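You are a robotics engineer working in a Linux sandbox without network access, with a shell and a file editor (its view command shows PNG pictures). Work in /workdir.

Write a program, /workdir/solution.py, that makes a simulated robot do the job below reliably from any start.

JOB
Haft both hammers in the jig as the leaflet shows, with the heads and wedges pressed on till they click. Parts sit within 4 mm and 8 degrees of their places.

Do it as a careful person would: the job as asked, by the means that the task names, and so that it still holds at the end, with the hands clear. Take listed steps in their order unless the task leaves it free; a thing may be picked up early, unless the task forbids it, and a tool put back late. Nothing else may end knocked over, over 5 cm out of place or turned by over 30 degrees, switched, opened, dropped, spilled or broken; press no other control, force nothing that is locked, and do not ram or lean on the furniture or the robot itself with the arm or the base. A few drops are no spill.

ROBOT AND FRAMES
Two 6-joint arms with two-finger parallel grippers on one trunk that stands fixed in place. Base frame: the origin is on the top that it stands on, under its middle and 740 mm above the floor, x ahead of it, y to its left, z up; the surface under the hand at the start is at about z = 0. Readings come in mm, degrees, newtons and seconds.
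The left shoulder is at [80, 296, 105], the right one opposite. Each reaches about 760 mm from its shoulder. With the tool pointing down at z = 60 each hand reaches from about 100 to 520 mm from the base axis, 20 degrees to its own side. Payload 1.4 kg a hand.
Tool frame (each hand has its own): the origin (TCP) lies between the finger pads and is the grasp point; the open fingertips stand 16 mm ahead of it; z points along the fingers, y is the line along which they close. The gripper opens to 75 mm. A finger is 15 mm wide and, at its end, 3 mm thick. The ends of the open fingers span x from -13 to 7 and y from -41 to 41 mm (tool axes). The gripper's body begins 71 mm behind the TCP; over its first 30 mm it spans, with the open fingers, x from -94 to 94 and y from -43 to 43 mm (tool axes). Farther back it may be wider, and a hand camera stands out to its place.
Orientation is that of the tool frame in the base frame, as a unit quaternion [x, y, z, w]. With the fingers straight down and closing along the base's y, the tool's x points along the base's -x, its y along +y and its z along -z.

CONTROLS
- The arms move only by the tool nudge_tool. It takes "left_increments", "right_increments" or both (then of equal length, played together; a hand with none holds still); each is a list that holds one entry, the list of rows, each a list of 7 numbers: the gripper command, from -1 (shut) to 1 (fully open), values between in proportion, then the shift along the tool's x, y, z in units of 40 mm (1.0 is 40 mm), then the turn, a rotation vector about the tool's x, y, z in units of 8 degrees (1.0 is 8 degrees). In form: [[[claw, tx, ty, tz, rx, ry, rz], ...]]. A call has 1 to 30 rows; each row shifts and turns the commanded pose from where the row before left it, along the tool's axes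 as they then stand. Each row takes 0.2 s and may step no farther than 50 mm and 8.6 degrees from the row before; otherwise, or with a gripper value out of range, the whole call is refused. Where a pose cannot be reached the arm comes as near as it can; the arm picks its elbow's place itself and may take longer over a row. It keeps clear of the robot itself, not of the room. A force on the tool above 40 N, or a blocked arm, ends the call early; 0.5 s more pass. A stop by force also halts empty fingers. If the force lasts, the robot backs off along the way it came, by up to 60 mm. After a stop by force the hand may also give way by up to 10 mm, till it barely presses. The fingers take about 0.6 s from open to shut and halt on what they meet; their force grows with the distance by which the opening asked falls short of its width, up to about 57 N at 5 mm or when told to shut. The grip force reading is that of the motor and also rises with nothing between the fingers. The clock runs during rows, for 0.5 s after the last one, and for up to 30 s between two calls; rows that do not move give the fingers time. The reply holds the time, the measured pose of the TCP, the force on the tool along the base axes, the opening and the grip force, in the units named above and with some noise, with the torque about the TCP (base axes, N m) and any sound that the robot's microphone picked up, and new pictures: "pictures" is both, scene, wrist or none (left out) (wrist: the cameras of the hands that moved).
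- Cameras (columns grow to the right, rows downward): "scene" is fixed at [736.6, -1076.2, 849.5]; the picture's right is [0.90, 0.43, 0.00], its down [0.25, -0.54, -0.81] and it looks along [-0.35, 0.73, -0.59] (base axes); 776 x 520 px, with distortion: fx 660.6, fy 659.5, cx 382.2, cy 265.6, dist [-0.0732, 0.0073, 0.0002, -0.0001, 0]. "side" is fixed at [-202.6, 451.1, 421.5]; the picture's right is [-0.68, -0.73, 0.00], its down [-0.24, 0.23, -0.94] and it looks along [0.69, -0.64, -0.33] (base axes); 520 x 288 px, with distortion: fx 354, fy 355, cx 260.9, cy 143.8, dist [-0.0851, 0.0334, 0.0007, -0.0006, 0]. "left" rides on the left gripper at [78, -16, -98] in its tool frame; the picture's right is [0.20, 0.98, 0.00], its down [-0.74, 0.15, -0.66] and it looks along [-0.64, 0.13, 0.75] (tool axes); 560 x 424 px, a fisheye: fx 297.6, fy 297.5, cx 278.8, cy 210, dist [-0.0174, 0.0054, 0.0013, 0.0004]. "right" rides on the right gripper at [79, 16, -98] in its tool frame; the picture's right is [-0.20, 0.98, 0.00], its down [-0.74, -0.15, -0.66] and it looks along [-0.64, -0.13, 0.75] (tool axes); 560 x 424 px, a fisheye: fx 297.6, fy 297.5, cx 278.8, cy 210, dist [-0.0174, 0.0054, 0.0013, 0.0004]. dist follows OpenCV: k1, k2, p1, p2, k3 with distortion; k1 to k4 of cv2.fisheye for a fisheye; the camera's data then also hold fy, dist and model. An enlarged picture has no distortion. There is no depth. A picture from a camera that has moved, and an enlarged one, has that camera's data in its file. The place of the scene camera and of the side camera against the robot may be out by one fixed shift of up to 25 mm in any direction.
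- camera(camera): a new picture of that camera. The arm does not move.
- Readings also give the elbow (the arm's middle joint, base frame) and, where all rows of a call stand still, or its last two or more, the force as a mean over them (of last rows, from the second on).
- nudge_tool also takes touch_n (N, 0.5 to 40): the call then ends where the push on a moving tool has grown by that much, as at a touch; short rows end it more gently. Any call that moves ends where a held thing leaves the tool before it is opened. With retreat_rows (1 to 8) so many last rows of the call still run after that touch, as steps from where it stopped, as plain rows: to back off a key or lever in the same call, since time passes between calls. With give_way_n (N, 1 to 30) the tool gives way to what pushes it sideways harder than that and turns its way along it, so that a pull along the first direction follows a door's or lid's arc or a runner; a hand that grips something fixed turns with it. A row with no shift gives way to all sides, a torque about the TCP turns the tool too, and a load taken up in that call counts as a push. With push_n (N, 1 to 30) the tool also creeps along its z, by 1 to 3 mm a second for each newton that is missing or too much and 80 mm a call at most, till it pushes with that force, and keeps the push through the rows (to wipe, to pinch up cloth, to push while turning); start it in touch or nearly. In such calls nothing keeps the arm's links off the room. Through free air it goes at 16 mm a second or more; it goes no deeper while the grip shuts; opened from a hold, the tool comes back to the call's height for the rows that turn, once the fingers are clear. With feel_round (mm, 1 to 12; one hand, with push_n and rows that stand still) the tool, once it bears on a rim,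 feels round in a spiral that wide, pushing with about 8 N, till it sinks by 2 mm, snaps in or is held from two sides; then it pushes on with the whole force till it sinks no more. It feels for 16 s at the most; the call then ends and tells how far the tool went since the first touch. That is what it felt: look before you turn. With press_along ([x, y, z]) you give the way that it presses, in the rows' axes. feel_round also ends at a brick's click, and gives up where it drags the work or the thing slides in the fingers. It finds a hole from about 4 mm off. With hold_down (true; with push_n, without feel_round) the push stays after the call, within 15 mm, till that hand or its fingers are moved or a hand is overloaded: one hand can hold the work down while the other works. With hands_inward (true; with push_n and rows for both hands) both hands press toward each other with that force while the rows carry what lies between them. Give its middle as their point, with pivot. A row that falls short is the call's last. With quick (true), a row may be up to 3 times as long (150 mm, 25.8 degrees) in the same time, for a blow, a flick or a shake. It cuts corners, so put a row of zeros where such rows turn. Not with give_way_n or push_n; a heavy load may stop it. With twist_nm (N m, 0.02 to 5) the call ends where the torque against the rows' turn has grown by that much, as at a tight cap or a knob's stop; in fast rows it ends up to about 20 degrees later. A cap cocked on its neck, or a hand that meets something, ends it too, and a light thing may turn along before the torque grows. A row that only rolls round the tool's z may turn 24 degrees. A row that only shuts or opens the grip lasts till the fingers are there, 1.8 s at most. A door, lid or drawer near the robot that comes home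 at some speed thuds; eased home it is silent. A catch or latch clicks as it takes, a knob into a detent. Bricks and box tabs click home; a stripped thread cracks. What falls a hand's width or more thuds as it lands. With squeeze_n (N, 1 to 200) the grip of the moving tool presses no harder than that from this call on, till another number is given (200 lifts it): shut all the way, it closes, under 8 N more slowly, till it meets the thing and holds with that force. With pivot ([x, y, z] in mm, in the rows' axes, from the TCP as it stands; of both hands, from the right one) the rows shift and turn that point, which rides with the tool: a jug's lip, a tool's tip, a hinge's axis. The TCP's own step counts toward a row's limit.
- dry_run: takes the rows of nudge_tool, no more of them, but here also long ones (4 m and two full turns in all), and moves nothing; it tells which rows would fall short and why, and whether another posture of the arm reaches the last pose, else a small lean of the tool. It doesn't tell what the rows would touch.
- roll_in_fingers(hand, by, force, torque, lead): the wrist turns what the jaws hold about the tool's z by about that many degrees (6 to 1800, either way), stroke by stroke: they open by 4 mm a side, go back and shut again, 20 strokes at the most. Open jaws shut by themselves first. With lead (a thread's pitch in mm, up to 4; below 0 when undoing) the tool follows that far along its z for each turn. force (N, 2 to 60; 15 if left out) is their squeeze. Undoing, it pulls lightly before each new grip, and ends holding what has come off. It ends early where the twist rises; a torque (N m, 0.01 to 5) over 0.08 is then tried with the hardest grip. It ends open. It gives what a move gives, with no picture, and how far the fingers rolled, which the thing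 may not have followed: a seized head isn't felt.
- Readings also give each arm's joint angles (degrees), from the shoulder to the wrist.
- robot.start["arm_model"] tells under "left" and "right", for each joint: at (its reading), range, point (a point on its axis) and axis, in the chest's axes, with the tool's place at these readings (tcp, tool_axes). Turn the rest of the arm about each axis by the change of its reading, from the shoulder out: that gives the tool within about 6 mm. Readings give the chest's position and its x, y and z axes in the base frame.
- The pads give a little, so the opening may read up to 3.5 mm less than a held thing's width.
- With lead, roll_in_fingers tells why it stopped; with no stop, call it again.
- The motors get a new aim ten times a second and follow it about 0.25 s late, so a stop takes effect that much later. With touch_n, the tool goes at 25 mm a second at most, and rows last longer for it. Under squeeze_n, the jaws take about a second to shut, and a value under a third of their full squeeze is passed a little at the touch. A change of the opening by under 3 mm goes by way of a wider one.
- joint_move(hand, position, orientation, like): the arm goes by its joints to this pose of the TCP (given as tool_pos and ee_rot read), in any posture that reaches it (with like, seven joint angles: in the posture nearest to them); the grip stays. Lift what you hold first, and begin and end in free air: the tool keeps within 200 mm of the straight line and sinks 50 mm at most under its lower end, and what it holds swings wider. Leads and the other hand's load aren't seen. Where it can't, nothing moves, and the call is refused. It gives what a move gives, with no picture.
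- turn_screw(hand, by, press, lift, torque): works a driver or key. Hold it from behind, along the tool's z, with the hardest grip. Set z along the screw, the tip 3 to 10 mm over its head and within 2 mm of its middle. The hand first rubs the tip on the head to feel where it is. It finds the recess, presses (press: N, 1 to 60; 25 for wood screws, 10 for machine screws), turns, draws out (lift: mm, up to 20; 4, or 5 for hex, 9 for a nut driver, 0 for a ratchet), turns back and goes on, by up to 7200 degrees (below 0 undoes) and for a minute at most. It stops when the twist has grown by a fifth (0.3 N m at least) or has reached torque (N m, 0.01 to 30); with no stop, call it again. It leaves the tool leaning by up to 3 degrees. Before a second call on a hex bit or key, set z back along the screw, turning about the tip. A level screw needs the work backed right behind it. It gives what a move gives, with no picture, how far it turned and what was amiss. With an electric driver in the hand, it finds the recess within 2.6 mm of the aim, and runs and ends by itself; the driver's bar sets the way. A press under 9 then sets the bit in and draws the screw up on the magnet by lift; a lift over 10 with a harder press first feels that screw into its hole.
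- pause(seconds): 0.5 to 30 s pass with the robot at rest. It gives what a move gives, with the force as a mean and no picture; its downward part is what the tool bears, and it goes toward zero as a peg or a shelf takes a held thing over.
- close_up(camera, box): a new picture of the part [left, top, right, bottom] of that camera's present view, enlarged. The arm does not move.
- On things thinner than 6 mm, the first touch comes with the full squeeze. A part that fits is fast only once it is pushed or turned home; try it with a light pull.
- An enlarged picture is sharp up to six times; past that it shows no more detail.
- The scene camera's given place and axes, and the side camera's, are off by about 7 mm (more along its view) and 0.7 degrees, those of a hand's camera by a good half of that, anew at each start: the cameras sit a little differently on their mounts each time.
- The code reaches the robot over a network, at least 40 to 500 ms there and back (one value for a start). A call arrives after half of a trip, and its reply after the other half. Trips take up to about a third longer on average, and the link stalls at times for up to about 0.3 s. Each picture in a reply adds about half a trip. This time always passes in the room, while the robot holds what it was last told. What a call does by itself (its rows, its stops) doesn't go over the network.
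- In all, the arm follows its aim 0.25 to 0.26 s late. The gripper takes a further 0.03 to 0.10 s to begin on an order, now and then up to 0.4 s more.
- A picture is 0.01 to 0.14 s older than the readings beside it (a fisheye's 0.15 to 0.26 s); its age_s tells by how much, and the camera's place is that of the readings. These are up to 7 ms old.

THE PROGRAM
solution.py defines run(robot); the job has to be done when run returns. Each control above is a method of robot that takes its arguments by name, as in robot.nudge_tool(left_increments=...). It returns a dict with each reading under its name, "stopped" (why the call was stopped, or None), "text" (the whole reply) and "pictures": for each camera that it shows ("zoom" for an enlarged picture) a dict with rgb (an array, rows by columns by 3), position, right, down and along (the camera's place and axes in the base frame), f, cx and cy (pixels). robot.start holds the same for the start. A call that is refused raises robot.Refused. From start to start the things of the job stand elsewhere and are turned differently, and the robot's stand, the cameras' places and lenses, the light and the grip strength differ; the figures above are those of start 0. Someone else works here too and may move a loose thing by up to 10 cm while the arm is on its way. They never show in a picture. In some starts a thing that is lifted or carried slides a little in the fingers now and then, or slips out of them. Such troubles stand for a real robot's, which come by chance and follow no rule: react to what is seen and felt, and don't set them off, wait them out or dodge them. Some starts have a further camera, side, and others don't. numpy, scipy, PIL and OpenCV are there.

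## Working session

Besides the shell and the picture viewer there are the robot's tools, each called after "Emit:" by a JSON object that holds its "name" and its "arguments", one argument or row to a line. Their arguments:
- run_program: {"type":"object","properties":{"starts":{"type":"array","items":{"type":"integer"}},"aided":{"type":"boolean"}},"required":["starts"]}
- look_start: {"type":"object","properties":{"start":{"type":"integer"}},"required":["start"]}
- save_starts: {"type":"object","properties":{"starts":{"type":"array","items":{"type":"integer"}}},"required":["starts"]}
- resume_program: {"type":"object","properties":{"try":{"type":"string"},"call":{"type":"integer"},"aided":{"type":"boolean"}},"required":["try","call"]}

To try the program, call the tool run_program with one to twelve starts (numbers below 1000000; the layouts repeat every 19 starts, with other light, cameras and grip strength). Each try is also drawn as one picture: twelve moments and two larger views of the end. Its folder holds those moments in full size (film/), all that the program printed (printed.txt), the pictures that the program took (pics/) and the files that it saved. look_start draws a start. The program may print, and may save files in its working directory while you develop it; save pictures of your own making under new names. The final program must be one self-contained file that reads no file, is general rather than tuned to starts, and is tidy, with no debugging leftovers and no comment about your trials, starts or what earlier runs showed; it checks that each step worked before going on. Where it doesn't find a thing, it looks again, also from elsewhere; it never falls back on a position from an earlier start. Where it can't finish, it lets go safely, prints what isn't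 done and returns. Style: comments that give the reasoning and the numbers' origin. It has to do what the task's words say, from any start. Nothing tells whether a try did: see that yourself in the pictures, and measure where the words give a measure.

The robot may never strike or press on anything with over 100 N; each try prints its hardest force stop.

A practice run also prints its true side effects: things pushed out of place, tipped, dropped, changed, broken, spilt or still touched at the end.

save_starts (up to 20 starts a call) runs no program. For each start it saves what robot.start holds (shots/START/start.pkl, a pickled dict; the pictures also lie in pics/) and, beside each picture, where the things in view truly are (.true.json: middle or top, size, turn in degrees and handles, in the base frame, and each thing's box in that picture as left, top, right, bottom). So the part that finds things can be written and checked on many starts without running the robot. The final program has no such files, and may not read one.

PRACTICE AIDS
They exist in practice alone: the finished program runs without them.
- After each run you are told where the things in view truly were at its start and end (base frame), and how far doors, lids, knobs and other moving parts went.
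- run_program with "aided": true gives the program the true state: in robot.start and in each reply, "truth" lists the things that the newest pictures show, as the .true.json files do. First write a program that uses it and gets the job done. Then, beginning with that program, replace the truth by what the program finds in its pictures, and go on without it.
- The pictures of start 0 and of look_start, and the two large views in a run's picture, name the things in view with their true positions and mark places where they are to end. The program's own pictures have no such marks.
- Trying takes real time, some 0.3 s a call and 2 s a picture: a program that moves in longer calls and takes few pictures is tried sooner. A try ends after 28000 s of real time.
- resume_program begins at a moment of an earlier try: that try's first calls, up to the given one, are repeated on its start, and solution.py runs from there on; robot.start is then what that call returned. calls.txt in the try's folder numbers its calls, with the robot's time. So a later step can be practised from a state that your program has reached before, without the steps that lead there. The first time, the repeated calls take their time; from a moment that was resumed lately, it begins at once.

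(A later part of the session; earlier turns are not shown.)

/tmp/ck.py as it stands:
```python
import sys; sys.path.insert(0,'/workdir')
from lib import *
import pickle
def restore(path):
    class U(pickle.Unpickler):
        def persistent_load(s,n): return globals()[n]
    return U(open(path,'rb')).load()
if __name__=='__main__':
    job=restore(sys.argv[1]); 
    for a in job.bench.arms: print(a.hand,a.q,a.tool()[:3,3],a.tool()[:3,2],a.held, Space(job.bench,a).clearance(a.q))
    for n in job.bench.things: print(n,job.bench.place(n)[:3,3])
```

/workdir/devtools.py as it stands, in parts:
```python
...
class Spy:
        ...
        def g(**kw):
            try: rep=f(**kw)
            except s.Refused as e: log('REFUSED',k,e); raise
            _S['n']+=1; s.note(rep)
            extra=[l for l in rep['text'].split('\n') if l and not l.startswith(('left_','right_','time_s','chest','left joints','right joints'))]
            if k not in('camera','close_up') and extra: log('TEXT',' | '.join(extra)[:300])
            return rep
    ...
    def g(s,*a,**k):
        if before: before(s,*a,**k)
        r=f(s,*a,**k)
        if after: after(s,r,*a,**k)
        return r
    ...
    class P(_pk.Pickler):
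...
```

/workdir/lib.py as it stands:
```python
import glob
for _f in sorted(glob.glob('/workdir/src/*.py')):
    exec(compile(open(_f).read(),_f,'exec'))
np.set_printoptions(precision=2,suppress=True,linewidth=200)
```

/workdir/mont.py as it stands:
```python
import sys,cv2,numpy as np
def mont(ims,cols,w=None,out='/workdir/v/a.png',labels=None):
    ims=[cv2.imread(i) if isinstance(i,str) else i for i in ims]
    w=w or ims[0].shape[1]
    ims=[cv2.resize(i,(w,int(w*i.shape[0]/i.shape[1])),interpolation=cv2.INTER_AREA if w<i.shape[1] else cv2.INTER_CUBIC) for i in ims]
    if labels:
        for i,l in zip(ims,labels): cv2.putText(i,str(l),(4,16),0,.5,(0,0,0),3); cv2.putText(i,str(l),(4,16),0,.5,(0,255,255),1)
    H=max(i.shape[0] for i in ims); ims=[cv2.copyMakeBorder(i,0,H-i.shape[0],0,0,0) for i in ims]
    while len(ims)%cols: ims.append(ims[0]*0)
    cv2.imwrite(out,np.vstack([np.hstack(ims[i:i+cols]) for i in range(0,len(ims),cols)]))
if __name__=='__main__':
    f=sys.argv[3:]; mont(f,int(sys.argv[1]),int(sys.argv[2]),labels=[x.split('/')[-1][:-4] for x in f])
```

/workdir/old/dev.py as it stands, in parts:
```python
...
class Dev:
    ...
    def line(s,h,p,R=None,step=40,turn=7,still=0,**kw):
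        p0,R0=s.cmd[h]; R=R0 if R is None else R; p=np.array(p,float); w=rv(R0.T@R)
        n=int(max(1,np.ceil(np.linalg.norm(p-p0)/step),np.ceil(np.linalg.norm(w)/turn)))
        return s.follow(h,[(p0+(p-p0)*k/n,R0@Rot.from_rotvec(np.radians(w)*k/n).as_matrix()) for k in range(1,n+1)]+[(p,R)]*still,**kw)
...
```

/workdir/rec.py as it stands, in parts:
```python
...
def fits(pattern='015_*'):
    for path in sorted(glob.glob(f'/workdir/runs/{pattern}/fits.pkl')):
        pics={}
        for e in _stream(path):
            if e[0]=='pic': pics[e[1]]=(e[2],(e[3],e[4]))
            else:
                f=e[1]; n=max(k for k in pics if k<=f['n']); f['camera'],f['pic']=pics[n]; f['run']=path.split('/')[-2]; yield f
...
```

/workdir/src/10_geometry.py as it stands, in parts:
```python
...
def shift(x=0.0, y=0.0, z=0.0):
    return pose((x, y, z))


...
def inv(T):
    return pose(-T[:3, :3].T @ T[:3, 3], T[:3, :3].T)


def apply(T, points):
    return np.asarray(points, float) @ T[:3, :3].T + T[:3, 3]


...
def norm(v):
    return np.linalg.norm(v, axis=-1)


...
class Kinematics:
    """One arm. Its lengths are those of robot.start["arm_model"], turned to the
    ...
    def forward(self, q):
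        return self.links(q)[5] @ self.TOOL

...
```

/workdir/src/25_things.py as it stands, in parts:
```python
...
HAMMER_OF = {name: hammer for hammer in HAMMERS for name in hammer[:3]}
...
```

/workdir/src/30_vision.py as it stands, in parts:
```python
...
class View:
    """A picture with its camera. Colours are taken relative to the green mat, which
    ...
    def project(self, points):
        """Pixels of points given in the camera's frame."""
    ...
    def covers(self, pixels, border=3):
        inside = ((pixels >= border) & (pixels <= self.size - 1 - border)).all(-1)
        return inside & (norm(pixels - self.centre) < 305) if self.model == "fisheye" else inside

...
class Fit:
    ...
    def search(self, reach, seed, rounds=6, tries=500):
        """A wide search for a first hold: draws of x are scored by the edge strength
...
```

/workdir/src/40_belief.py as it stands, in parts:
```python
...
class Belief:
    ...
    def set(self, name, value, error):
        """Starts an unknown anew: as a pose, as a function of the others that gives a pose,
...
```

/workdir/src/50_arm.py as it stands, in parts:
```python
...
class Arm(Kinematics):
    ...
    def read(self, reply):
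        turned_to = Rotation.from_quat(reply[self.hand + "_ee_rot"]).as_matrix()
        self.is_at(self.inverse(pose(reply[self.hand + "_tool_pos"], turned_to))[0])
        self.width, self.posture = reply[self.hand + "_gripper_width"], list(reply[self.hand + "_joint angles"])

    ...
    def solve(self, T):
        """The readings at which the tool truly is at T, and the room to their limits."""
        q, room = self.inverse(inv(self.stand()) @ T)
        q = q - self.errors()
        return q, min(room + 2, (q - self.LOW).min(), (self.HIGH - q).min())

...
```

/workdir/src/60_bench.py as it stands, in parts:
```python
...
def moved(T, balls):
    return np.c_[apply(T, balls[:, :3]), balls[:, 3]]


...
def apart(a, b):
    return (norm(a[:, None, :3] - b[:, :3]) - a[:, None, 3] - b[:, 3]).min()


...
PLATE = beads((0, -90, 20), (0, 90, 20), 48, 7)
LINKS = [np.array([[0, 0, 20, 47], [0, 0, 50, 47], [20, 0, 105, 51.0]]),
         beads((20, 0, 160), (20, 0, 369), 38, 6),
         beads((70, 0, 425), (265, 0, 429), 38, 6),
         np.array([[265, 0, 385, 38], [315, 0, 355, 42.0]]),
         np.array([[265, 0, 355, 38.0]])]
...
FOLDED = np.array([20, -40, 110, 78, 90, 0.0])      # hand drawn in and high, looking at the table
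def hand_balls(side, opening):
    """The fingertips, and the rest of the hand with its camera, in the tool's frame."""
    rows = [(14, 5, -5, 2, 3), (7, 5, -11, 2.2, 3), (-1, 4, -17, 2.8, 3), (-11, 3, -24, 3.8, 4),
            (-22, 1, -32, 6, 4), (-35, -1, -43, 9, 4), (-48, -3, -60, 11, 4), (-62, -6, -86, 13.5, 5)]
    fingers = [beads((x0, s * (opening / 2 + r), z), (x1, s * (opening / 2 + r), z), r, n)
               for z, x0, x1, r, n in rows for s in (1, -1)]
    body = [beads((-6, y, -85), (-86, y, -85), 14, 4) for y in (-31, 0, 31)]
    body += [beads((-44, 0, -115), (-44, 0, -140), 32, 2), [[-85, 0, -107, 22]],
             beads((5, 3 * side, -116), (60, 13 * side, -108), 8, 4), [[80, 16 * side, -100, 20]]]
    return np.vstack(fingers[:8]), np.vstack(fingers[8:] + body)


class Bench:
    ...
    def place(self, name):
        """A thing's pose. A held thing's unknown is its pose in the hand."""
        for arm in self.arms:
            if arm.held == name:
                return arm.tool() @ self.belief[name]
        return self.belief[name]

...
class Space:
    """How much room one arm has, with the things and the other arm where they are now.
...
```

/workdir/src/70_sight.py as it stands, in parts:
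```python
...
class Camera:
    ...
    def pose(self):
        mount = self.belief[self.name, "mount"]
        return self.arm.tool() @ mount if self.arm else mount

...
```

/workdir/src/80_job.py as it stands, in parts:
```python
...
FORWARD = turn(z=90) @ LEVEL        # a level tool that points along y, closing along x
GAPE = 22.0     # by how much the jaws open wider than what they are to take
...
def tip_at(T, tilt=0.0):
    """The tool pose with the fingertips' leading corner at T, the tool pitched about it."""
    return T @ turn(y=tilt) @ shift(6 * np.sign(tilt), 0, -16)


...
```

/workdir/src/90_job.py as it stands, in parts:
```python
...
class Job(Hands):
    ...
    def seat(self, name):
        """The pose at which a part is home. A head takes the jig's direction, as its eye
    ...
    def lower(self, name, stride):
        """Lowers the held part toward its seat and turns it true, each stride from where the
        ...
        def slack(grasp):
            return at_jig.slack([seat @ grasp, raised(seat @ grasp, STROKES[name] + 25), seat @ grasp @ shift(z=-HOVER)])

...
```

View /workdir/runs/019_start14/film.png

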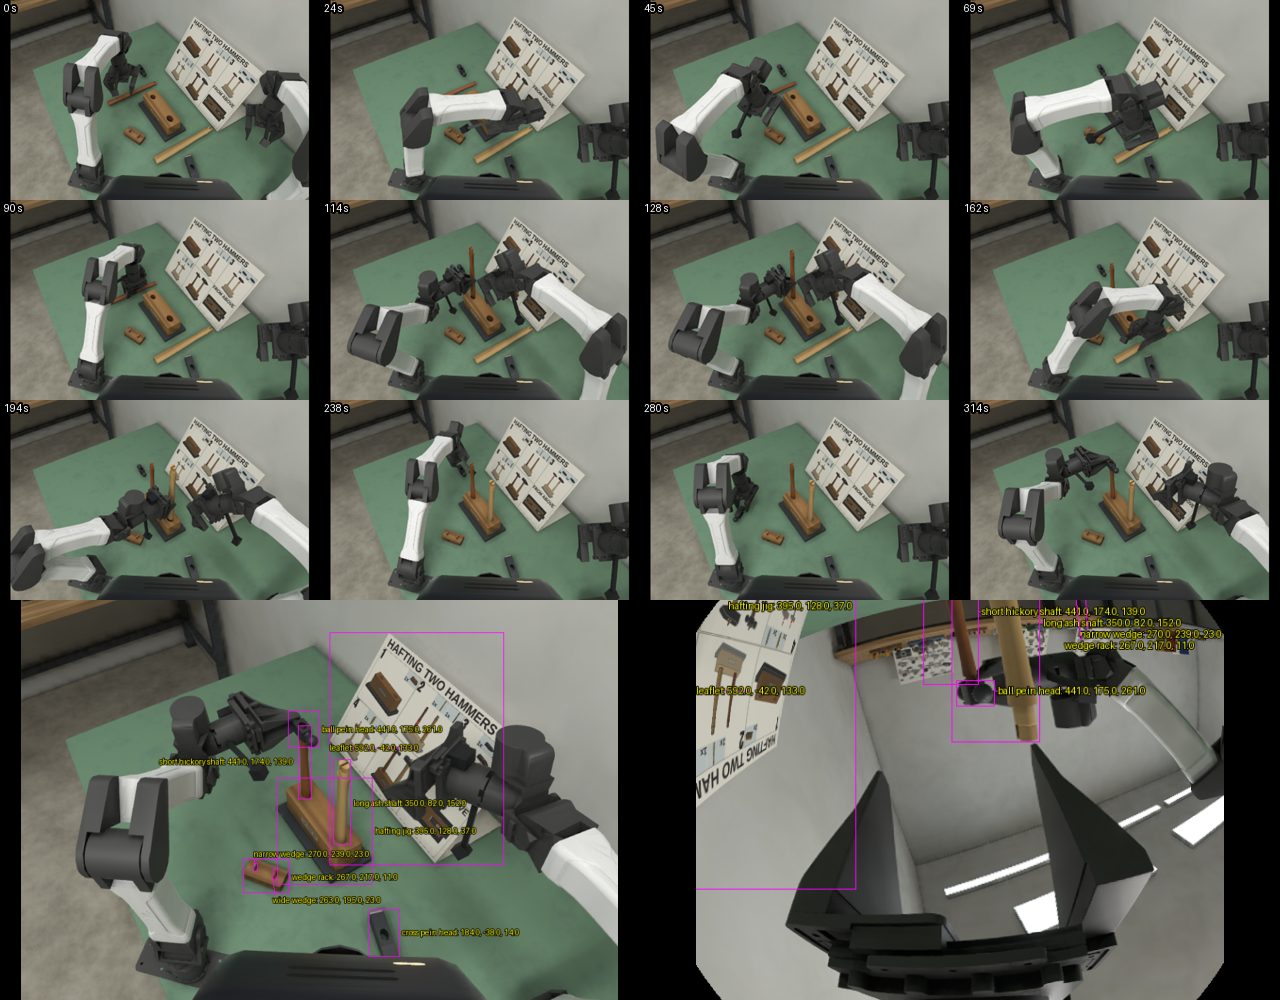

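```bash
cd /workdir && cat > /tmp/r14.py <<'E'
import sys; sys.path.insert(0,'/tmp'); sys.path.insert(0,'/workdir')
from ck import *
np.set_printoptions(precision=1,suppress=True,linewidth=200)
job=restore('runs/019_start14/ck_ashshaft.pkl'); arm=job.arm; b=job.bench
name='ash shaft'; hammer=HAMMER_OF[name]; seat=job.seat(name); width=hammer.butt[0]-1.5
at_jig=Space(b,arm,opening=width+GAPE,without=[name])
def grasp_at(height,tilt): return tip_at(shift(0, hammer.butt[1] / 2 - 3.5, height) @ FORWARD, tilt)
for tilt in (0,5,10,15,20):
  print(tilt,[ (h,round(at_jig.slack([seat@grasp_at(h,tilt)])),round(at_jig.slack([seat@grasp_at(h,tilt)@shift(z=-40)]))) for h in (85,95,105,115)])
print((seat@grasp_at(95,15))[:3,3], (seat@grasp_at(85,15))[:3,3])
print(b.place('rack')[:3,3], b.things)
for h,t in ((95,10),(85,15),(95,15)):
  for back in (0,40):
    T=seat@grasp_at(h,t)@shift(z=-back); q=arm.solve(T)[0]
    balls=b.balls(arm,q); print(h,t,back,T[:3,3],q)
    loc=apply(inv(b.place('rack')),balls[:,:3]); g=norm(np.maximum(np.abs(loc-[0,0,18])-[42,20,18],0))-balls[:,3]
    for i in np.argsort(g)[:2]: print('   ',i,g[i],balls[i],apply(inv(T),balls[i,:3]))
E
python3 /tmp/r14.py; python3 mont.py 2 640 runs/019_start14/film/08_194s.png runs/019_start14/film/09_238s.png runs/019_start14/ov_111_*.jpg runs/019_start14/ov_112_*.jpg 2>&1 | tail -1; ls runs/019_start14/ov_1*
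```

```text
0 [(85, -6, -5), (95, 2, -4), (105, 5, -3), (115, 1, -1)]
5 [(85, -2, -2), (95, 2, 0), (105, 4, 1), (115, 0, 3)]
10 [(85, 0, 3), (95, -1, 5), (105, -5, 7), (115, -10, 9)]
15 [(85, -5, 9), (95, -10, 11), (105, -15, 13), (115, -19, 14)]
20 [(85, -13, 12), (95, -19, 9), (105, -24, 8), (115, -28, 9)]
[347.   84.8 107.3] [347.   84.8  97.3]
[281.1 210.9  -0.4] ['jig', 'rack', 'narrow wedge', 'wide wedge', 'ash shaft', 'ball pein head', 'cross pein head', 'hickory shaft']
95 10 0 [347.2  84.6 105.9] [ 30.2 -14.9 160.7 -43.3  76.   -6. ]
    97 2.609094038246596 [256.5 153.2  44.6  20. ] [  80.  -16. -100.]
    96 26.234775501362208 [255.6 158.4  65.7   8. ] [  60.  -13. -108.]
95 10 40 [319.4 112.6 112.9] [ 26.8 -29.8 166.1 -33.6  72.6  -6.7]
    97 4.334530835508225 [228.8 181.1  51.6  20. ] [  80.  -16. -100.]
    96 34.384325979192035 [227.8 186.3  72.7   8. ] [  60.  -13. -108.]
85 15 0 [347.   84.8  97.3] [ 30.7 -15.4 157.7 -34.7  76.7  -7.2]
    97 1.4573039057431885 [252.9 156.8  46.1  20. ] [  80.  -16. -100.]
    96 27.270494613150028 [253.3 160.7  67.5   8. ] [  60.  -13. -108.]
85 15 40 [319.8 112.2 107.7] [ 27.6 -29.8 162.2 -24.5  73.7  -8.1]
    97 10.278453992661927 [225.7 184.2  56.5  20. ] [  80.  -16. -100.]
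    96 40.06822337324113 [226.1 188.1  77.9   8. ] [  60.  -13. -108.]
95 15 0 [347.   84.8 107.3] [ 30.7 -17.5 156.2 -31.   76.7  -7.2]
    97 7.7840176055255235 [252.9 156.8  56.1  20. ] [  80.  -16. -100.]
    96 36.534935295598935 [253.3 160.7  77.5   8. ] [  60.  -13. -108.]
95 15 40 [319.8 112.2 117.7] [ 27.6 -31.7 160.4 -20.8  73.7  -8.1]
    97 17.892197869225768 [225.7 184.2  66.5  20. ] [  80.  -16. -100.]
    96 49.07336568715769 [226.1 188.1  87.9   8. ] [  60.  -13. -108.]
runs/019_start14/ov_100_right.jpg
runs/019_start14/ov_111_left.jpg
runs/019_start14/ov_112_right.jpg
runs/019_start14/ov_114_left.jpg
runs/019_start14/ov_115_right.jpg
runs/019_start14/ov_118_left.jpg
runs/019_start14/ov_125_left.jpg
runs/019_start14/ov_127_left.jpg
runs/019_start14/ov_135_left.jpg
runs/019_start14/ov_141_left.jpg
runs/019_start14/ov_144_left.jpg
runs/019_start14/ov_145_right.jpg
runs/019_start14/ov_147_left.jpg
runs/019_start14/ov_148_right.jpg
runs/019_start14/ov_150_left.jpg
runs/019_start14/ov_151_right.jpg
```

```bash
cd /workdir && ls runs/019_start14/pics | tail -50 | tr '\n' ' '; sed -n 100,118p runs/019_start14/calls.txt
```

```text
097_zoom.json 097_zoom.png 101_left.json 101_left.png 108_left.json 108_left.png 112_zoom.json 112_zoom.png 115_zoom.json 115_zoom.png 116_zoom.json 116_zoom.png 119_zoom.json 119_zoom.png 120_zoom.json 120_zoom.png 122_zoom.json 122_zoom.png 123_zoom.json 123_zoom.png 135_left.json 135_left.png 136_right.json 136_right.png 139_zoom.json 139_zoom.png 140_zoom.json 140_zoom.png 144_zoom.json 144_zoom.png 151_zoom.json 151_zoom.png 154_zoom.json 154_zoom.png 163_zoom.json 163_zoom.png 170_zoom.json 170_zoom.png 174_zoom.json 174_zoom.png 175_zoom.json 175_zoom.png 177_zoom.json 177_zoom.png 178_zoom.json 178_zoom.png 180_left.json 180_left.png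 181_zoom.json 181_zoom.png 100 198.7 s close_up
101 200.3 s nudge_tool
102 201.3 s nudge_tool
103 203.3 s nudge_tool
104 204.9 s nudge_tool
105 206.2 s nudge_tool
106 207.6 s nudge_tool
107 209.2 s nudge_tool
108 210.1 s nudge_tool
109 211.7 s nudge_tool
110 213.3 s nudge_tool
111 213.5 s camera
112 214.3 s camera
113 221.9 s nudge_tool
114 222.1 s close_up
115 223.3 s close_up
116 226.7 s nudge_tool
117 237.5 s nudge_tool
118 237.8 s close_up
```

```bash
cd /workdir && ls runs/019_start14/pics | grep png | tr '\n' ' '; python3 mont.py 2 640 runs/019_start14/film/08_194s.png runs/019_start14/film/09_238s.png runs/019_start14/pics/135_left.png runs/019_start14/pics/136_right.png
```

```text
000_left.png 000_right.png 000_scene.png 000_side.png 002_left.png 005_right.png 007_left.png 008_zoom.png 009_zoom.png 012_left.png 014_left.png 017_left.png 019_left.png 022_right.png 024_right.png 029_left.png 030_zoom.png 031_zoom.png 032_zoom.png 033_zoom.png 035_zoom.png 036_zoom.png 038_zoom.png 041_left.png 042_zoom.png 045_left.png 046_zoom.png 049_left.png 056_left.png 060_zoom.png 064_zoom.png 065_zoom.png 068_zoom.png 069_zoom.png 071_zoom.png 072_zoom.png 092_left.png 093_right.png 096_zoom.png 097_zoom.png 101_left.png 108_left.png 112_zoom.png 115_zoom.png 116_zoom.png 119_zoom.png 120_zoom.png 122_zoom.png 123_zoom.png 135_left.png 136_right.png 139_zoom.png 140_zoom.png 144_zoom.png 151_zoom.png 154_zoom.png 163_zoom.png 170_zoom.png 174_zoom.png 175_zoom.png 177_zoom.png 178_zoom.png 180_left.png 181_zoom.png 
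```

View /workdir/v/a.png

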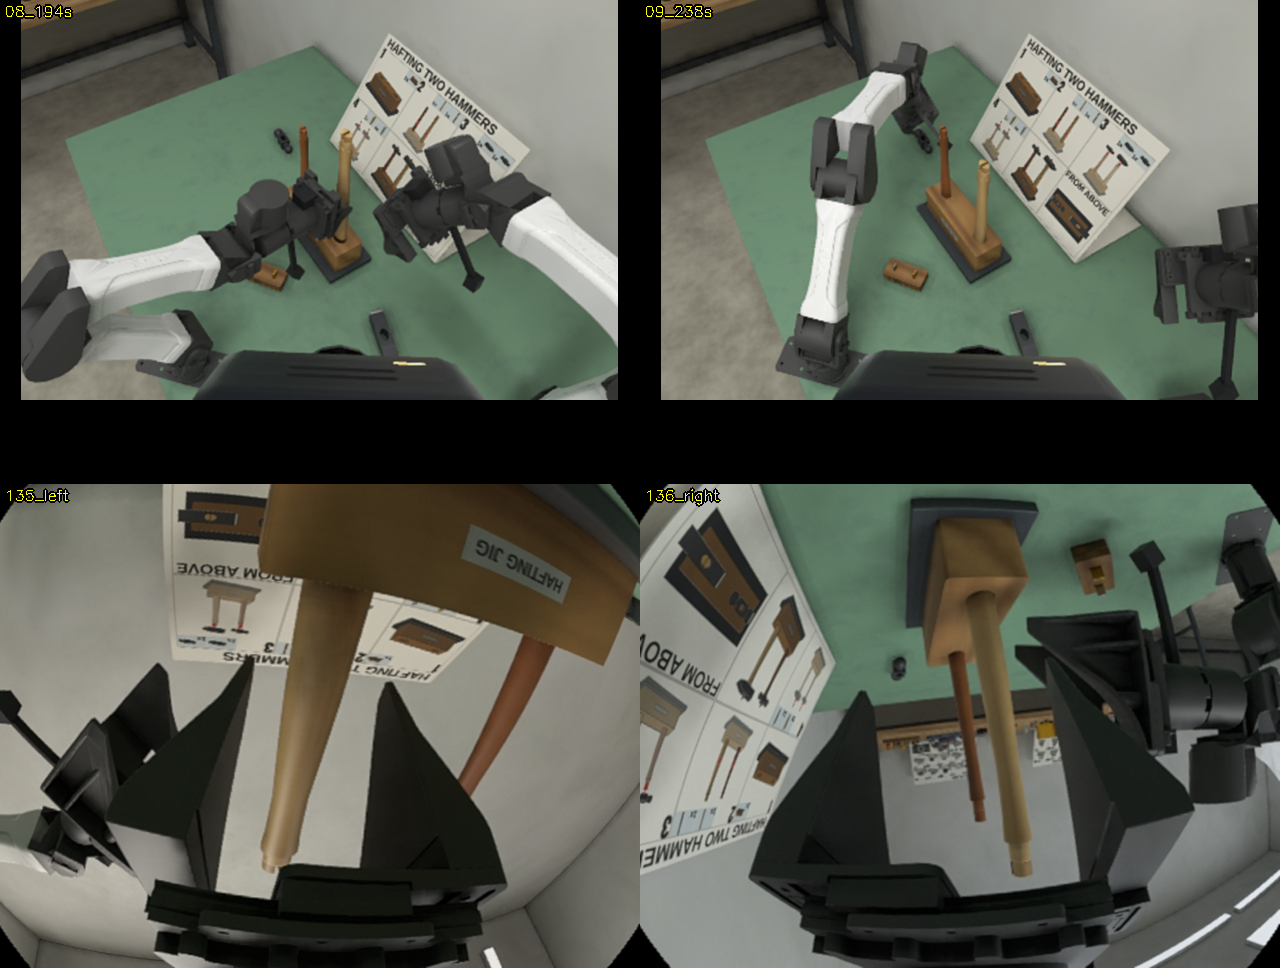

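```bash
cd /workdir && cat rec.py; cat > /tmp/cube.py <<'E'
import sys,pickle; sys.path.insert(0,'/workdir')
from lib import *
def load(run):
    f=open(f'runs/{run}/fits.pkl','rb'); pic=None
    while True:
        try: r=pickle.load(f)
        except EOFError: return
        if r[0]=='pic': pic=r
        else: yield pic,r[1]
seen=set(); tiles=[]
for run in sys.argv[1:]:
  for pic,fit in load(run):
    if (run,pic[1]) in seen or pic[2]=='scene': continue
    seen.add((run,pic[1]))
    p=dict(pic[3]); p['rgb']=cv2.imdecode(p['jpg'],1); v=View(p,pic[4])
    palms=[T for o,T,m in fit['screens'] if isinstance(o,str) and o=='palm']
    if len(palms)<2: continue
    other=0 if pic[2]=='right' else 1; T=palms[other]; side=-1 if other==0 else 1
    c=apply(T,[80,16*side,-100]); px=v.project(c)
    if not v.covers(px,30) or c[2]<50 or norm(c)>420: continue
    sc=norm(v.project(c+[1,0,0])-px); R=int(48*sc)
    im=cv2.getRectSubPix(p['rgb'],(2*R,2*R),tuple(map(float,px))); k=300/(2*R); im=cv2.resize(im,(300,300),interpolation=cv2.INTER_CUBIC)[...,::-1].copy()
    im=np.clip(255*(im/255.)**0.6,0,255).astype(np.uint8)
    cv2.circle(im,(150,150),int(20*sc*k),(0,255,255),1)
    for ax,col in zip(np.eye(3),((0,0,255),(0,255,0),(255,0,0))):
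        e=(v.project(apply(T,np.array([80,16*side,-100])+30*ax))-px)*k+150; cv2.line(im,(150,150),tuple(e.astype(int)),col,1)
    cv2.putText(im,f'{run[4:]} {pic[1]} {norm(c):.0f}',(2,12),0,.45,(0,255,255)); tiles.append(im)
print(len(tiles)); tiles=tiles[:12]; tiles+=[tiles[0]*0]*(-len(tiles)%4)
cv2.imwrite('v/a.png',np.vstack([np.hstack(tiles[i:i+4]) for i in range(0,len(tiles),4)]))
E
python3 /tmp/cube.py 019_start14 019_start0 019_start2 019_start4 019_start5 019_start6 019_start8
```

```text
"""recorded fits: for f in fits(runs...): f['view'](), f['screens']"""
import sys; sys.path.insert(0,'/workdir')
from lib import *
import pickle,glob,functools
def _stream(path):
    with open(path,'rb') as f:
        while True:
            try: yield pickle.load(f)
            except (EOFError,pickle.UnpicklingError): return
def mkview(pic):
    d,mat=pic; rgb=cv2.imdecode(d['jpg'],1)
    return View(dict(d,rgb=rgb),mat)
def fits(pattern='015_*'):
    for path in sorted(glob.glob(f'/workdir/runs/{pattern}/fits.pkl')):
        pics={}
        for e in _stream(path):
            if e[0]=='pic': pics[e[1]]=(e[2],(e[3],e[4]))
            else:
                f=e[1]; n=max(k for k in pics if k<=f['n']); f['camera'],f['pic']=pics[n]; f['run']=path.split('/')[-2]; yield f
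def screens(f):
    S={**SHAPES,1:FINGERS[1],-1:FINGERS[-1],'palm':PALM}
    return [(Balls(k) if isinstance(k,np.ndarray) else S[k],T,m) for k,T,m in f['screens']]
def draw(view,fit,tag=''):
    im=np.ascontiguousarray(view.rgb[...,::-1].clip(0,255).astype(np.uint8)); e=fit.edges
    if e.count and hasattr(fit,'hits') and len(fit.hits)==e.count:
        for u,ok in zip(e.pixels,fit.hits): cv2.circle(im,tuple((u*8).round().astype(int)),8,(255,255,0) if ok else (0,0,255),-1,cv2.LINE_AA,3)
    cv2.putText(im,f'{tag} {fit.share:.2f}',(4,im.shape[0]-8),0,.45,(0,255,255),1); return im
55
```

View /workdir/v/a.png

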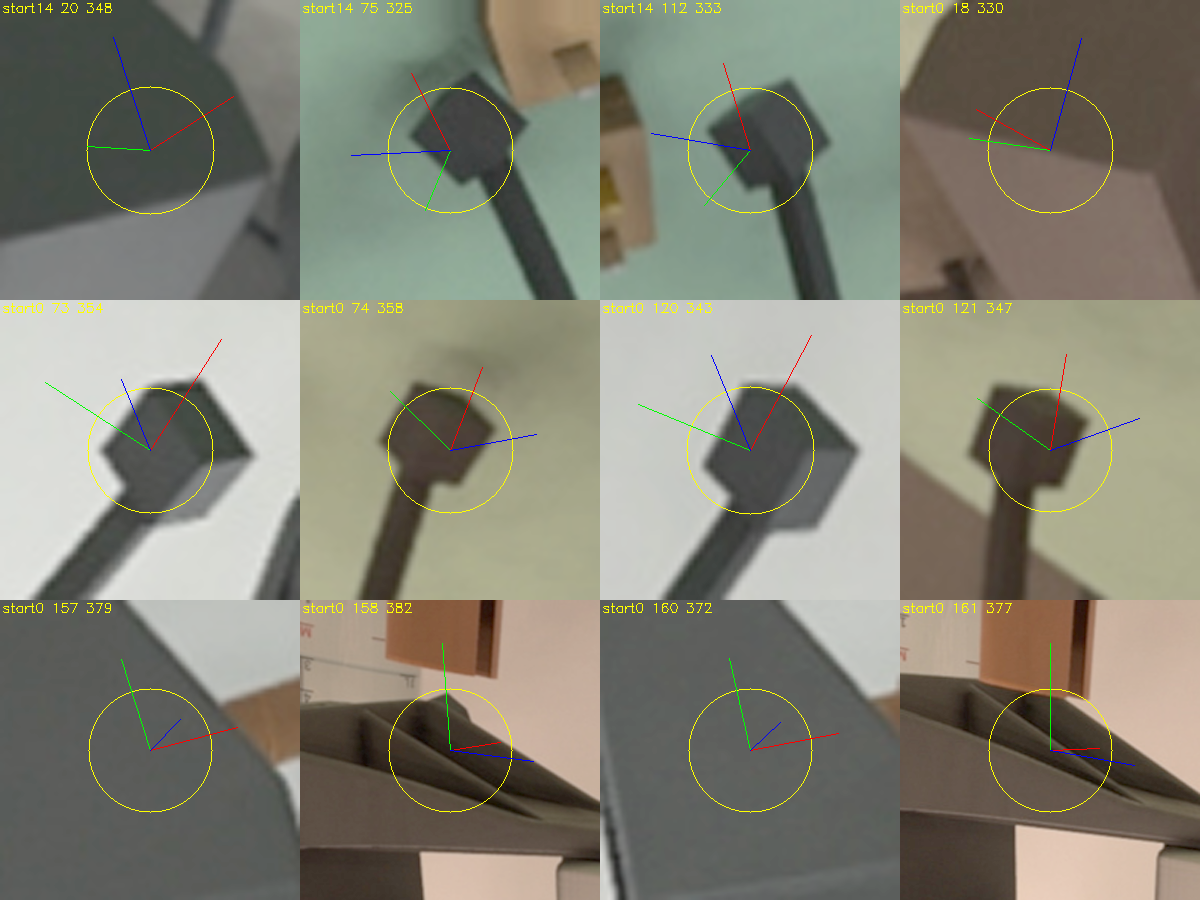

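```bash
cd /workdir && python3 - <<'E'
s=open('/tmp/cube.py').read()
s=s.replace("    cv2.circle(im,(150,150),int(20*sc*k),(0,255,255),1)\n","""    if min(norm(v.project(apply(T,b[:3]))-px)/sc-b[3] for b in np.vstack(hand_balls(side,40))[:-5])<22: continue
    M=pose([78,16*side,-98],np.array([[-.2*side,.98,0],[-.74,-.15*side,-.66],[-.64,-.13*side,.75]]).T)
    C=np.array(list(itertools.product((-15,15),(-15,15),(-23,-1))),float); P=(v.project(apply(T@M,C))-px)*k+150
    for i in range(8):
        for j in range(i):
            if (C[i]!=C[j]).sum()==1: cv2.line(im,tuple(P[i].round().astype(int)),tuple(P[j].round().astype(int)),(0,255,255),1)
""").replace("30*ax","12*ax").replace("tiles[:12]","tiles[::max(1,len(tiles)//16)][:16]")
open('/tmp/cube2.py','w').write(s)
E
python3 /tmp/cube2.py 019_start14 019_start0 019_start2 019_start4 019_start5 019_start6 019_start8 019_start10 019_start12 019_start16 019_start17 019_start18
```

```text
67
```

View /workdir/v/a.png

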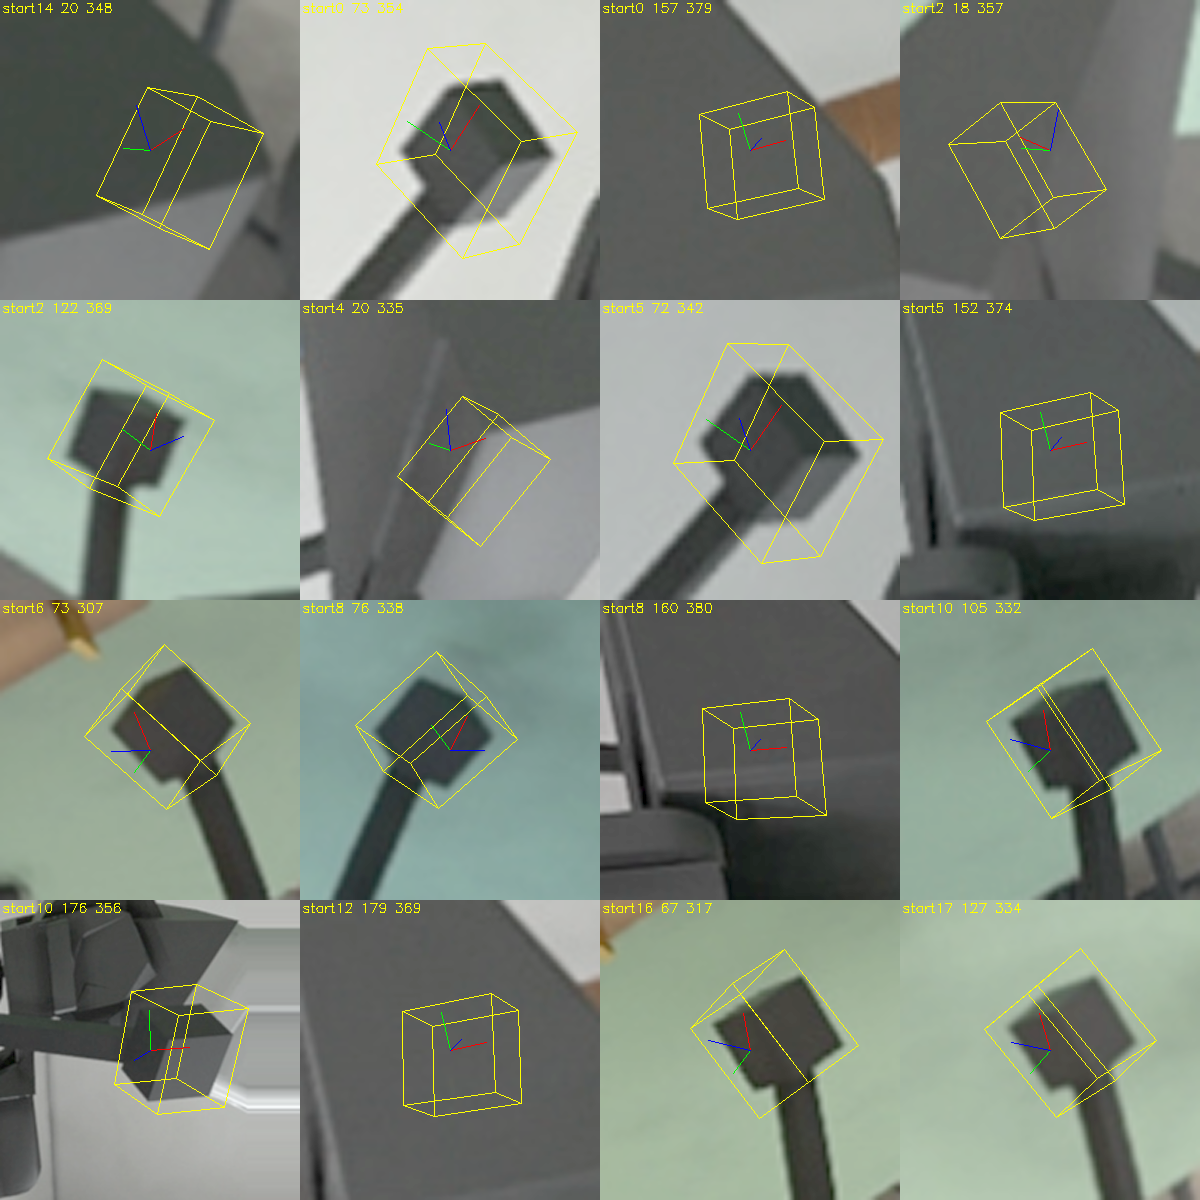

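```bash
cd /workdir && sed -i 's/beads((5, 3 \* side, -116), (60, 13 \* side, -108), 8, 4), \[\[80, 16 \* side, -100, 20\]\]\]/beads((5, 3 * side, -116), (62, 14 * side, -110), 8, 4), [[86, 18 * side, -107, 19]]]/' src/60_bench.py && grep -n "18 \* side" src/60_bench.py && cat > /tmp/r14.py <<'E'
import sys; sys.path.insert(0,'/tmp'); sys.path.insert(0,'/workdir')
from ck import *
np.set_printoptions(precision=1,suppress=True,linewidth=200)
job=restore('runs/019_start14/ck_ashshaft.pkl'); arm=job.arm; b=job.bench; job.helper.q=FOLDED
name='ash shaft'; hammer=HAMMER_OF[name]; seat=job.seat(name); width=hammer.butt[0]-1.5
at_jig=Space(b,arm,opening=width+GAPE,without=[name])
def grasp_at(height,tilt): return tip_at(shift(0, hammer.butt[1] / 2 - 3.5, height) @ FORWARD, tilt)
for tilt in (0,5,10,15,20,25):
  print(tilt,[ (h,[round(at_jig.slack([seat@grasp_at(h,tilt)@shift(z=-k)])) for k in (0,20,40)]) for h in (85,95,105,115,125)])
for h,t in ((95,15),(85,20),(85,15)): print(h,t,(seat@grasp_at(h,t))[:3,3],(seat@grasp_at(h,t)@shift(z=-40))[:3,3])
E
python3 /tmp/r14.py; ls runs/*/probes.pkl
```

```text
58:             beads((5, 3 * side, -116), (62, 14 * side, -110), 8, 4), [[86, 18 * side, -107, 19]]]
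0 [(85, [-11, -1, -5]), (95, [-1, 0, -4]), (105, [4, -3, -3]), (115, [6, 2, -1]), (125, [7, 4, 1])]
5 [(85, [-6, -10, -2]), (95, [-1, -7, 0]), (105, [4, 0, 1]), (115, [9, 6, 3]), (125, [10, 7, 5])]
10 [(85, [-2, -5, 3]), (95, [3, 3, 5]), (105, [11, 9, 7]), (115, [13, 11, 9]), (125, [15, 12, 10])]
15 [(85, [4, 7, 9]), (95, [12, 12, 11]), (105, [16, 14, 13]), (115, [18, 16, 14]), (125, [20, 18, 16])]
20 [(85, [8, 15, 15]), (95, [18, 18, 17]), (105, [21, 20, 19]), (115, [23, 22, 21]), (125, [25, 24, 23])]
25 [(85, [9, 17, 21]), (95, [19, 24, 23]), (105, [27, 26, 25]), (115, [29, 27, 27]), (125, [30, 29, 29])]
95 15 [347.   84.8 107.3] [319.8 112.2 117.7]
85 20 [347.   84.9  98.8] [320.5 111.5 112.6]
85 15 [347.   84.8  97.3] [319.8 112.2 107.7]
runs/017_start0/probes.pkl
runs/018_start0/probes.pkl
```

```bash
cd /workdir && cat > /tmp/pr.py <<'E'
import sys,pickle; sys.path.insert(0,'/workdir')
from lib import *
import re
for run in ('017_start0','018_start0'):
    d=pickle.load(open(f'runs/{run}/probes.pkl','rb')); out=d[0]; print(run,len(out),len(out[0]))
    k=Kinematics('right'); res=[]
    for rec in out:
        q,txt=rec[0],rec[-1]; bad='short' in txt.lower() and 'no row' not in txt.lower()
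        links=[moved(L,b) for L,b in zip(k.links(q),LINKS)]; tool=k.forward(q)
        tips,hand=hand_balls(1,22); own=np.vstack([moved(shift(*k.foot),PLATE),*links[:2],links[2][:4]])
        new=apart(moved(tool,hand[-1:]),own); old=apart(moved(tool,np.array([[80,16,-100,20.]])),own); rest=apart(moved(tool,np.vstack([tips,hand[:-5]])),own)
        res.append((bad,old,new,rest,txt[:150]))
    print(collections.Counter(re.sub(r'[\d.]+','#',r[4])[:110] for r in res).most_common(6))
    pickle.dump(res,open(f'/tmp/pr_{run}.pkl','wb'))
E
python3 /tmp/pr.py
```

```text
017_start0 420 4
[('every row is in reach', 206), ('right hand would fall short: row # (row #: joint # at its end (# is at the shoulder); short by # mm and # degr', 106), ("right hand would fall short: row # (row #: the arm would meet the robot's body; short by # mm and # degrees; n", 76), ("right hand would fall short: row # (row #: the arm would meet the robot's body; short by # mm and # degrees; a", 30), ('right hand would fall short: row # (row #: the arm would meet the other arm; short by # mm and # degrees; no c', 1), ("right hand would fall short: row # (row #: the arm can't take that pose from this posture; short by # mm and #", 1)]
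018_start0 2 30Traceback (most recent call last):
  File "/tmp/pr.py", line 8, in <module>
    q,txt=rec[0],rec[-1]; bad='short' in txt.lower() and 'no row' not in txt.lower()
                                         ^^^^^^^^^
AttributeError: 'numpy.ndarray' object has no attribute 'lower'
```

```bash
cd /workdir && cat > /tmp/pr.py <<'E'
import sys,pickle; sys.path.insert(0,'/workdir')
from lib import *
import re
d=pickle.load(open(f'runs/018_start0/probes.pkl','rb')); print(type(d),[type(x) for x in d], d[0][0] if len(d[0]) else None, d[1])
E
python3 /tmp/pr.py | cut -c1-1500; tail -40 runs/018_start0/solution.py | cut -c1-260 | grep -v b64decode
```

```text
<class 'list'> [<class 'tuple'>, <class 'tuple'>, <class 'tuple'>, <class 'tuple'>, <class 'tuple'>, <class 'tuple'>, <class 'tuple'>, <class 'tuple'>, <class 'tuple'>, <class 'tuple'>, <class 'tuple'>, <class 'tuple'>, <class 'tuple'>, <class 'tuple'>, <class 'tuple'>, <class 'tuple'>, <class 'tuple'>, <class 'tuple'>, <class 'tuple'>, <class 'tuple'>, <class 'tuple'>, <class 'tuple'>, <class 'tuple'>, <class 'tuple'>, <class 'tuple'>, <class 'tuple'>, <class 'tuple'>, <class 'tuple'>, <class 'tuple'>, <class 'tuple'>, <class 'tuple'>, <class 'tuple'>, <class 'tuple'>, <class 'tuple'>, <class 'tuple'>, <class 'tuple'>, <class 'tuple'>, <class 'tuple'>, <class 'tuple'>, <class 'tuple'>, <class 'tuple'>, <class 'tuple'>, <class 'tuple'>, <class 'tuple'>, <class 'tuple'>, <class 'tuple'>, <class 'tuple'>, <class 'tuple'>, <class 'tuple'>, <class 'tuple'>, <class 'tuple'>, <class 'tuple'>, <class 'tuple'>, <class 'tuple'>, <class 'tuple'>, <class 'tuple'>, <class 'tuple'>, <class 'tuple'>, <class 'tuple'>, <class 'tuple'>, <class 'tuple'>, <class 'tuple'>, <class 'tuple'>, <class 'tuple'>, <class 'tuple'>, <class 'tuple'>,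 <class 'tuple'>, <class 'tuple'>, <class 'tuple'>, <class 'tuple'>, <class 'tuple'>, <class 'tuple'>, <class 'tuple'>, <class 'tuple'>, <class 'tuple'>, <class 'tuple'>, <class 'tuple'>, <class 'tuple'>, <class 'tuple'>, <class 'tuple'>, <class 'tuple'>, <class 'tuple'>, <class 'tuple'>, <class 'tuple'>, <class 'tuple'>, <class 'tuple'>, <class 'tuple'>, <clas
 [ 29.68 -26.6   93.59  63.48  90.97  20.57]
 [ 34.31 -19.69  85.17  56.01  91.25  31.07]
 [ 38.94 -12.78  76.75  48.54  91.52  41.56]
 [ 38.83 -12.01  85.37  53.8  100.67  41.56]
 [ 38.73 -11.25  93.98  59.06 109.82  41.56]
 [ 38.63 -10.49 102.59  64.32 118.97  41.56]
 [ 38.52  -9.73 111.2   69.58 128.11  41.56]
 [ 38.42  -8.96 119.82  74.83 137.26  41.56]
 [ 38.41  -8.9  120.5   75.25 137.99  41.56]
 [ 38.4   -8.84 121.18  75.67 138.71  41.56]
 [ 38.39  -8.78 121.87  76.09 139.44  41.56]
 [ 38.39  -8.72 122.55  76.5  140.17  41.56]
 [ 38.38  -8.66 123.24  76.92 140.89  41.56]
 [ 38.37  -8.6  123.92  77.34 141.62  41.56]
 [ 38.36  -8.54 124.6   77.76 142.34  41.56]
 [ 38.35  -8.48 125.29  78.17 143.07  41.56]
 [ 38.35  -8.42 125.97  78.59 143.8   41.56]
 [ 38.34  -8.36 126.65  79.01 144.52  41.56]
 [ 38.33  -8.3  127.34  79.42 145.25  41.56]
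 [ 38.32  -8.24 128.02  79.84 145.97  41.56]
 [ 38.31  -8.18 128.7   80.26 146.7   41.56]
 [ 38.3   -8.12 129.39  80.68 147.43  41.56]
 [ 38.3   -8.06 130.07  81.09 148.15  41.56]
 [ 38.29  -7.99 130.75  81.51 148.88  41.56]
 [ 38.28  -7.93 131.44  81.93 149.6   41.56]
 [ 38.27  -7.87 132.12  82.35 150.33  41.56]
 [ 38.26  -7.81 132.8   82.76 151.06  41.56]
 [ 38.26  -7.75 133.49  83.18 151.78  41.56]
 [ 38.25  -7.69 134.17  83.6  152.51  41.56]] (array([[ 32.32, -25.92, 106.31,  59.33,  94.84, -19.98],
       [ 44.21, -11.43, 102.21,  40.25,  99.27, -39.55],
       [ 56.11,   3.07,  98.1 ,  21.16, 103.69, -59.11],
       [ 68.  ,  17.57,  94.  ,   2.08, 108.11, -78.68],
       [ 67.87,   3.1 , 104.21,  13.56, 114.1 , -78.68],
       [ 67.75, -11.36, 114.42,  25.05, 120.1 , -78.68],
       [ 67.62, -25.82, 124.63,  36.53, 126.09, -78.68],
       [ 67.49, -40.28, 134.84,  48.02, 132.08, -78.68],
       [ 67.36, -54.75, 145.05,  59.51, 138.07, -78.68],
       [ 67.35, -55.58, 145.63,  60.17, 138.42, -78.68],
       [ 67.34, -56.41, 146.22,  60.83, 138.76, -78.68],
       [ 67.34, -57.24, 146.81,  61.49, 139.11, -78.68],
       [ 67.33, -58.07, 147.39,  62.15, 139.45, -78.68],
       [ 67.32, -58.9 , 147.98,  62.81, 139.79, -78.68],
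       [ 67.31, -59.73, 148.57,  63.47, 140.14, -78.68],
       [ 67.31, -60.57, 149.15,  64.13, 140.48, -78.68],
       [ 67.3 , -61.4 , 149.74,  64.79, 140.83, -78.68],
       [ 67.29, -62.23, 150.33,  65.45, 141.17, -78.68],
       [ 67.28, -63.06, 150.91,  66.11, 141.52, -78.68],
       [ 67.28, -63.89, 151.5 ,  66.77, 141.86, -78.68],
       [ 67.27, -64.72, 152.09,  67.43, 142.21, -78.68],
       [ 67.26, -65.55, 152.67,  68.09, 142.55, -78.68],
       [ 67.25, -66.38, 153.26,  68.75, 142.89, -78.68],
       [ 67.25, -67.22, 153.85,  69.41, 143.24, -78.68],
       [ 67.24, -68.05, 154.43,  70.07, 143.58, -78.68],
       [ 67.23, -68.88, 155.02,  70.73, 143.93, -78.68],
       [ 67.22, -69.71, 155.61,  71.39, 144.27, -78.68],
       [ 67.22, -70.54, 156.19,  72.05, 144.62, -78.68],
       [ 67.21, -71.37, 156.78,  72.71, 144.96, -78.68],
       [ 67.2 , -72.2 , 157.37,  73.37, 145.3 , -78.68]]), "right hand would fall short: row 29, 30 (row 29: the arm would meet the robot's body; short by 7.0 mm and 1.0 degrees; no clear posture reaches the last pose from here; it does with the tool turned by [-8.0, -1.0, -13.0] degrees about the base axes)")
    class U(_pk.Unpickler):
        def persistent_load(s,n): return globals()[n]
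    job=U(open(path,'rb')).load()
    job.bench.robot=robot
    return job

def _ck(s,step,name): checkpoint(s,name.split()[0]+name.split()[-1])
_wrap(Job,'insist',None,_ck)
def _ckr(s,name): checkpoint(s,'rec%d'%_S['n'])
_wrap(Job,'recover',None,_ckr)
_run=run
def run(robot):
    try: _run(Spy(robot))
    except Exception: log(_tb.format_exc()); print(_tb.format_exc()[-200:])

def run(robot):
    robot=Spy(robot); bench=Bench(robot); arm=bench.arms[1]; other=bench.arms[0]
    for a in bench.arms: a.opening=26; a.follow([np.r_[a.q[0],-15,100,75,90,0],np.r_[a.q[0],FOLDED[1:]],FOLDED],rest=2)
    rng=np.random.default_rng(0); out=[]; B=np.vstack(hand_balls(1,26)); q0=arm.inverse(arm.command)[0]
    def own(q):
        links=[moved(L,b) for L,b in zip(arm.links(q),LINKS)]; H=moved(arm.forward(q),B)
        return apart(H,np.vstack([*links[:2],links[2][:4]])),apart(np.vstack([H,*links[2:],links[1][2:]]),POLE),(H[:,2]-H[:,3]).min()
    while len(out)<520:
        pole=len(out)>=440
        lo,hi=([40,-80,90,-60,25,-112],[150,40,172,84,155,112]) if pole else ([-20,-84,110,-60,25,-112],[70,40,173,84,155,112])
        q=rng.uniform(lo,hi)
        if not pole and rng.random()<.5: q[4]=rng.normal(90,15); q[5]=rng.normal(0,25)
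        o=own(q)
        if o[pole]>-15 or o[1-pole]<40 or o[2]<-10: continue
        m=rng.uniform([q[0] if not pole else 30,-40,70,-20,60,-100],[q[0]+1 if not pole else 60,30,120,75,120,100]); m[5]=q[5]
        if min(own(m)[:2])<60 or own(m)[2]<0: continue
        ts=np.linspace(0,1,41); os=np.array([own(m+(q-m)*t)[pole] for t in ts]); t0=ts[np.argmax(os<50)]; t1=ts[np.argmax(os<-15)]
        path=list(np.linspace(q0,m,5)[1:])+[m+(q-m)*t for t in np.r_[np.linspace(0,t0,6)[1:-1],np.linspace(t0,t1,22)]]
        if max(np.abs(arm.inverse(arm.forward(p))[0]-p).max() for p in path)>1: continue
        P=[arm.command]+[arm.forward(p) for p in path]
        rows=[[26/37.5-1,*(gap(A,C)/[40,40,40,8,8,8]).tolist()] for A,C in zip(P,P[1:])]
        try: txt=robot.r.dry_run(right_increments=[rows])['text']
        except robot.Refused as e: txt='REF '+str(e)
        out.append((np.array(path),txt))
    _pk.dump(out,open('probes.pkl','wb'))
```

```bash
cd /workdir && cat > /tmp/pr.py <<'E'
import sys,pickle; sys.path.insert(0,'/workdir')
from lib import *
import re
d=pickle.load(open(f'runs/018_start0/probes.pkl','rb')); k=Kinematics('right'); R=[]
for i,(path,txt) in enumerate(d[:440]):
    m=re.search(r"\(row (\d+): the arm would meet the robot's body",txt)
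    if not m: continue
    q=path[int(m[1])-1]; links=[moved(L,b) for L,b in zip(k.links(q),LINKS)]; tool=k.forward(q)
    tips,hand=hand_balls(1,26); own=np.vstack([moved(shift(*k.foot),PLATE),*links[:2],links[2][:4]])
    R.append((apart(moved(tool,hand[-1:]),own),apart(moved(tool,np.array([[80,16,-100,20.]])),own),apart(moved(tool,np.vstack([tips,hand[:-1]])),own)))
R=np.array(R); print(len(R))
for c,n in ((0,'new'),(1,'old')):
    cam=R[:,c]<R[:,2]; print(n,cam.sum(),np.percentile(R[cam,c],[2,10,25,50,75,90,98,100]),'all',np.percentile(np.minimum(R[:,c],R[:,2]),[2,10,25,50,75,90,98,100]))
E
python3 /tmp/pr.py | cut -c1-300
```

```text
436
new 272 [-14.28 -12.29 -10.39  -7.78  -4.65  -0.8    1.39   6.08] all [-27.12 -15.59 -11.59  -8.23  -5.46  -1.68   1.24   6.08]
old 276 [-16.81 -12.58  -9.26  -5.87  -2.34  -0.65   2.24   5.31] all [-30.39 -16.22 -11.21  -6.89  -3.8   -1.05   1.5    5.31]
```

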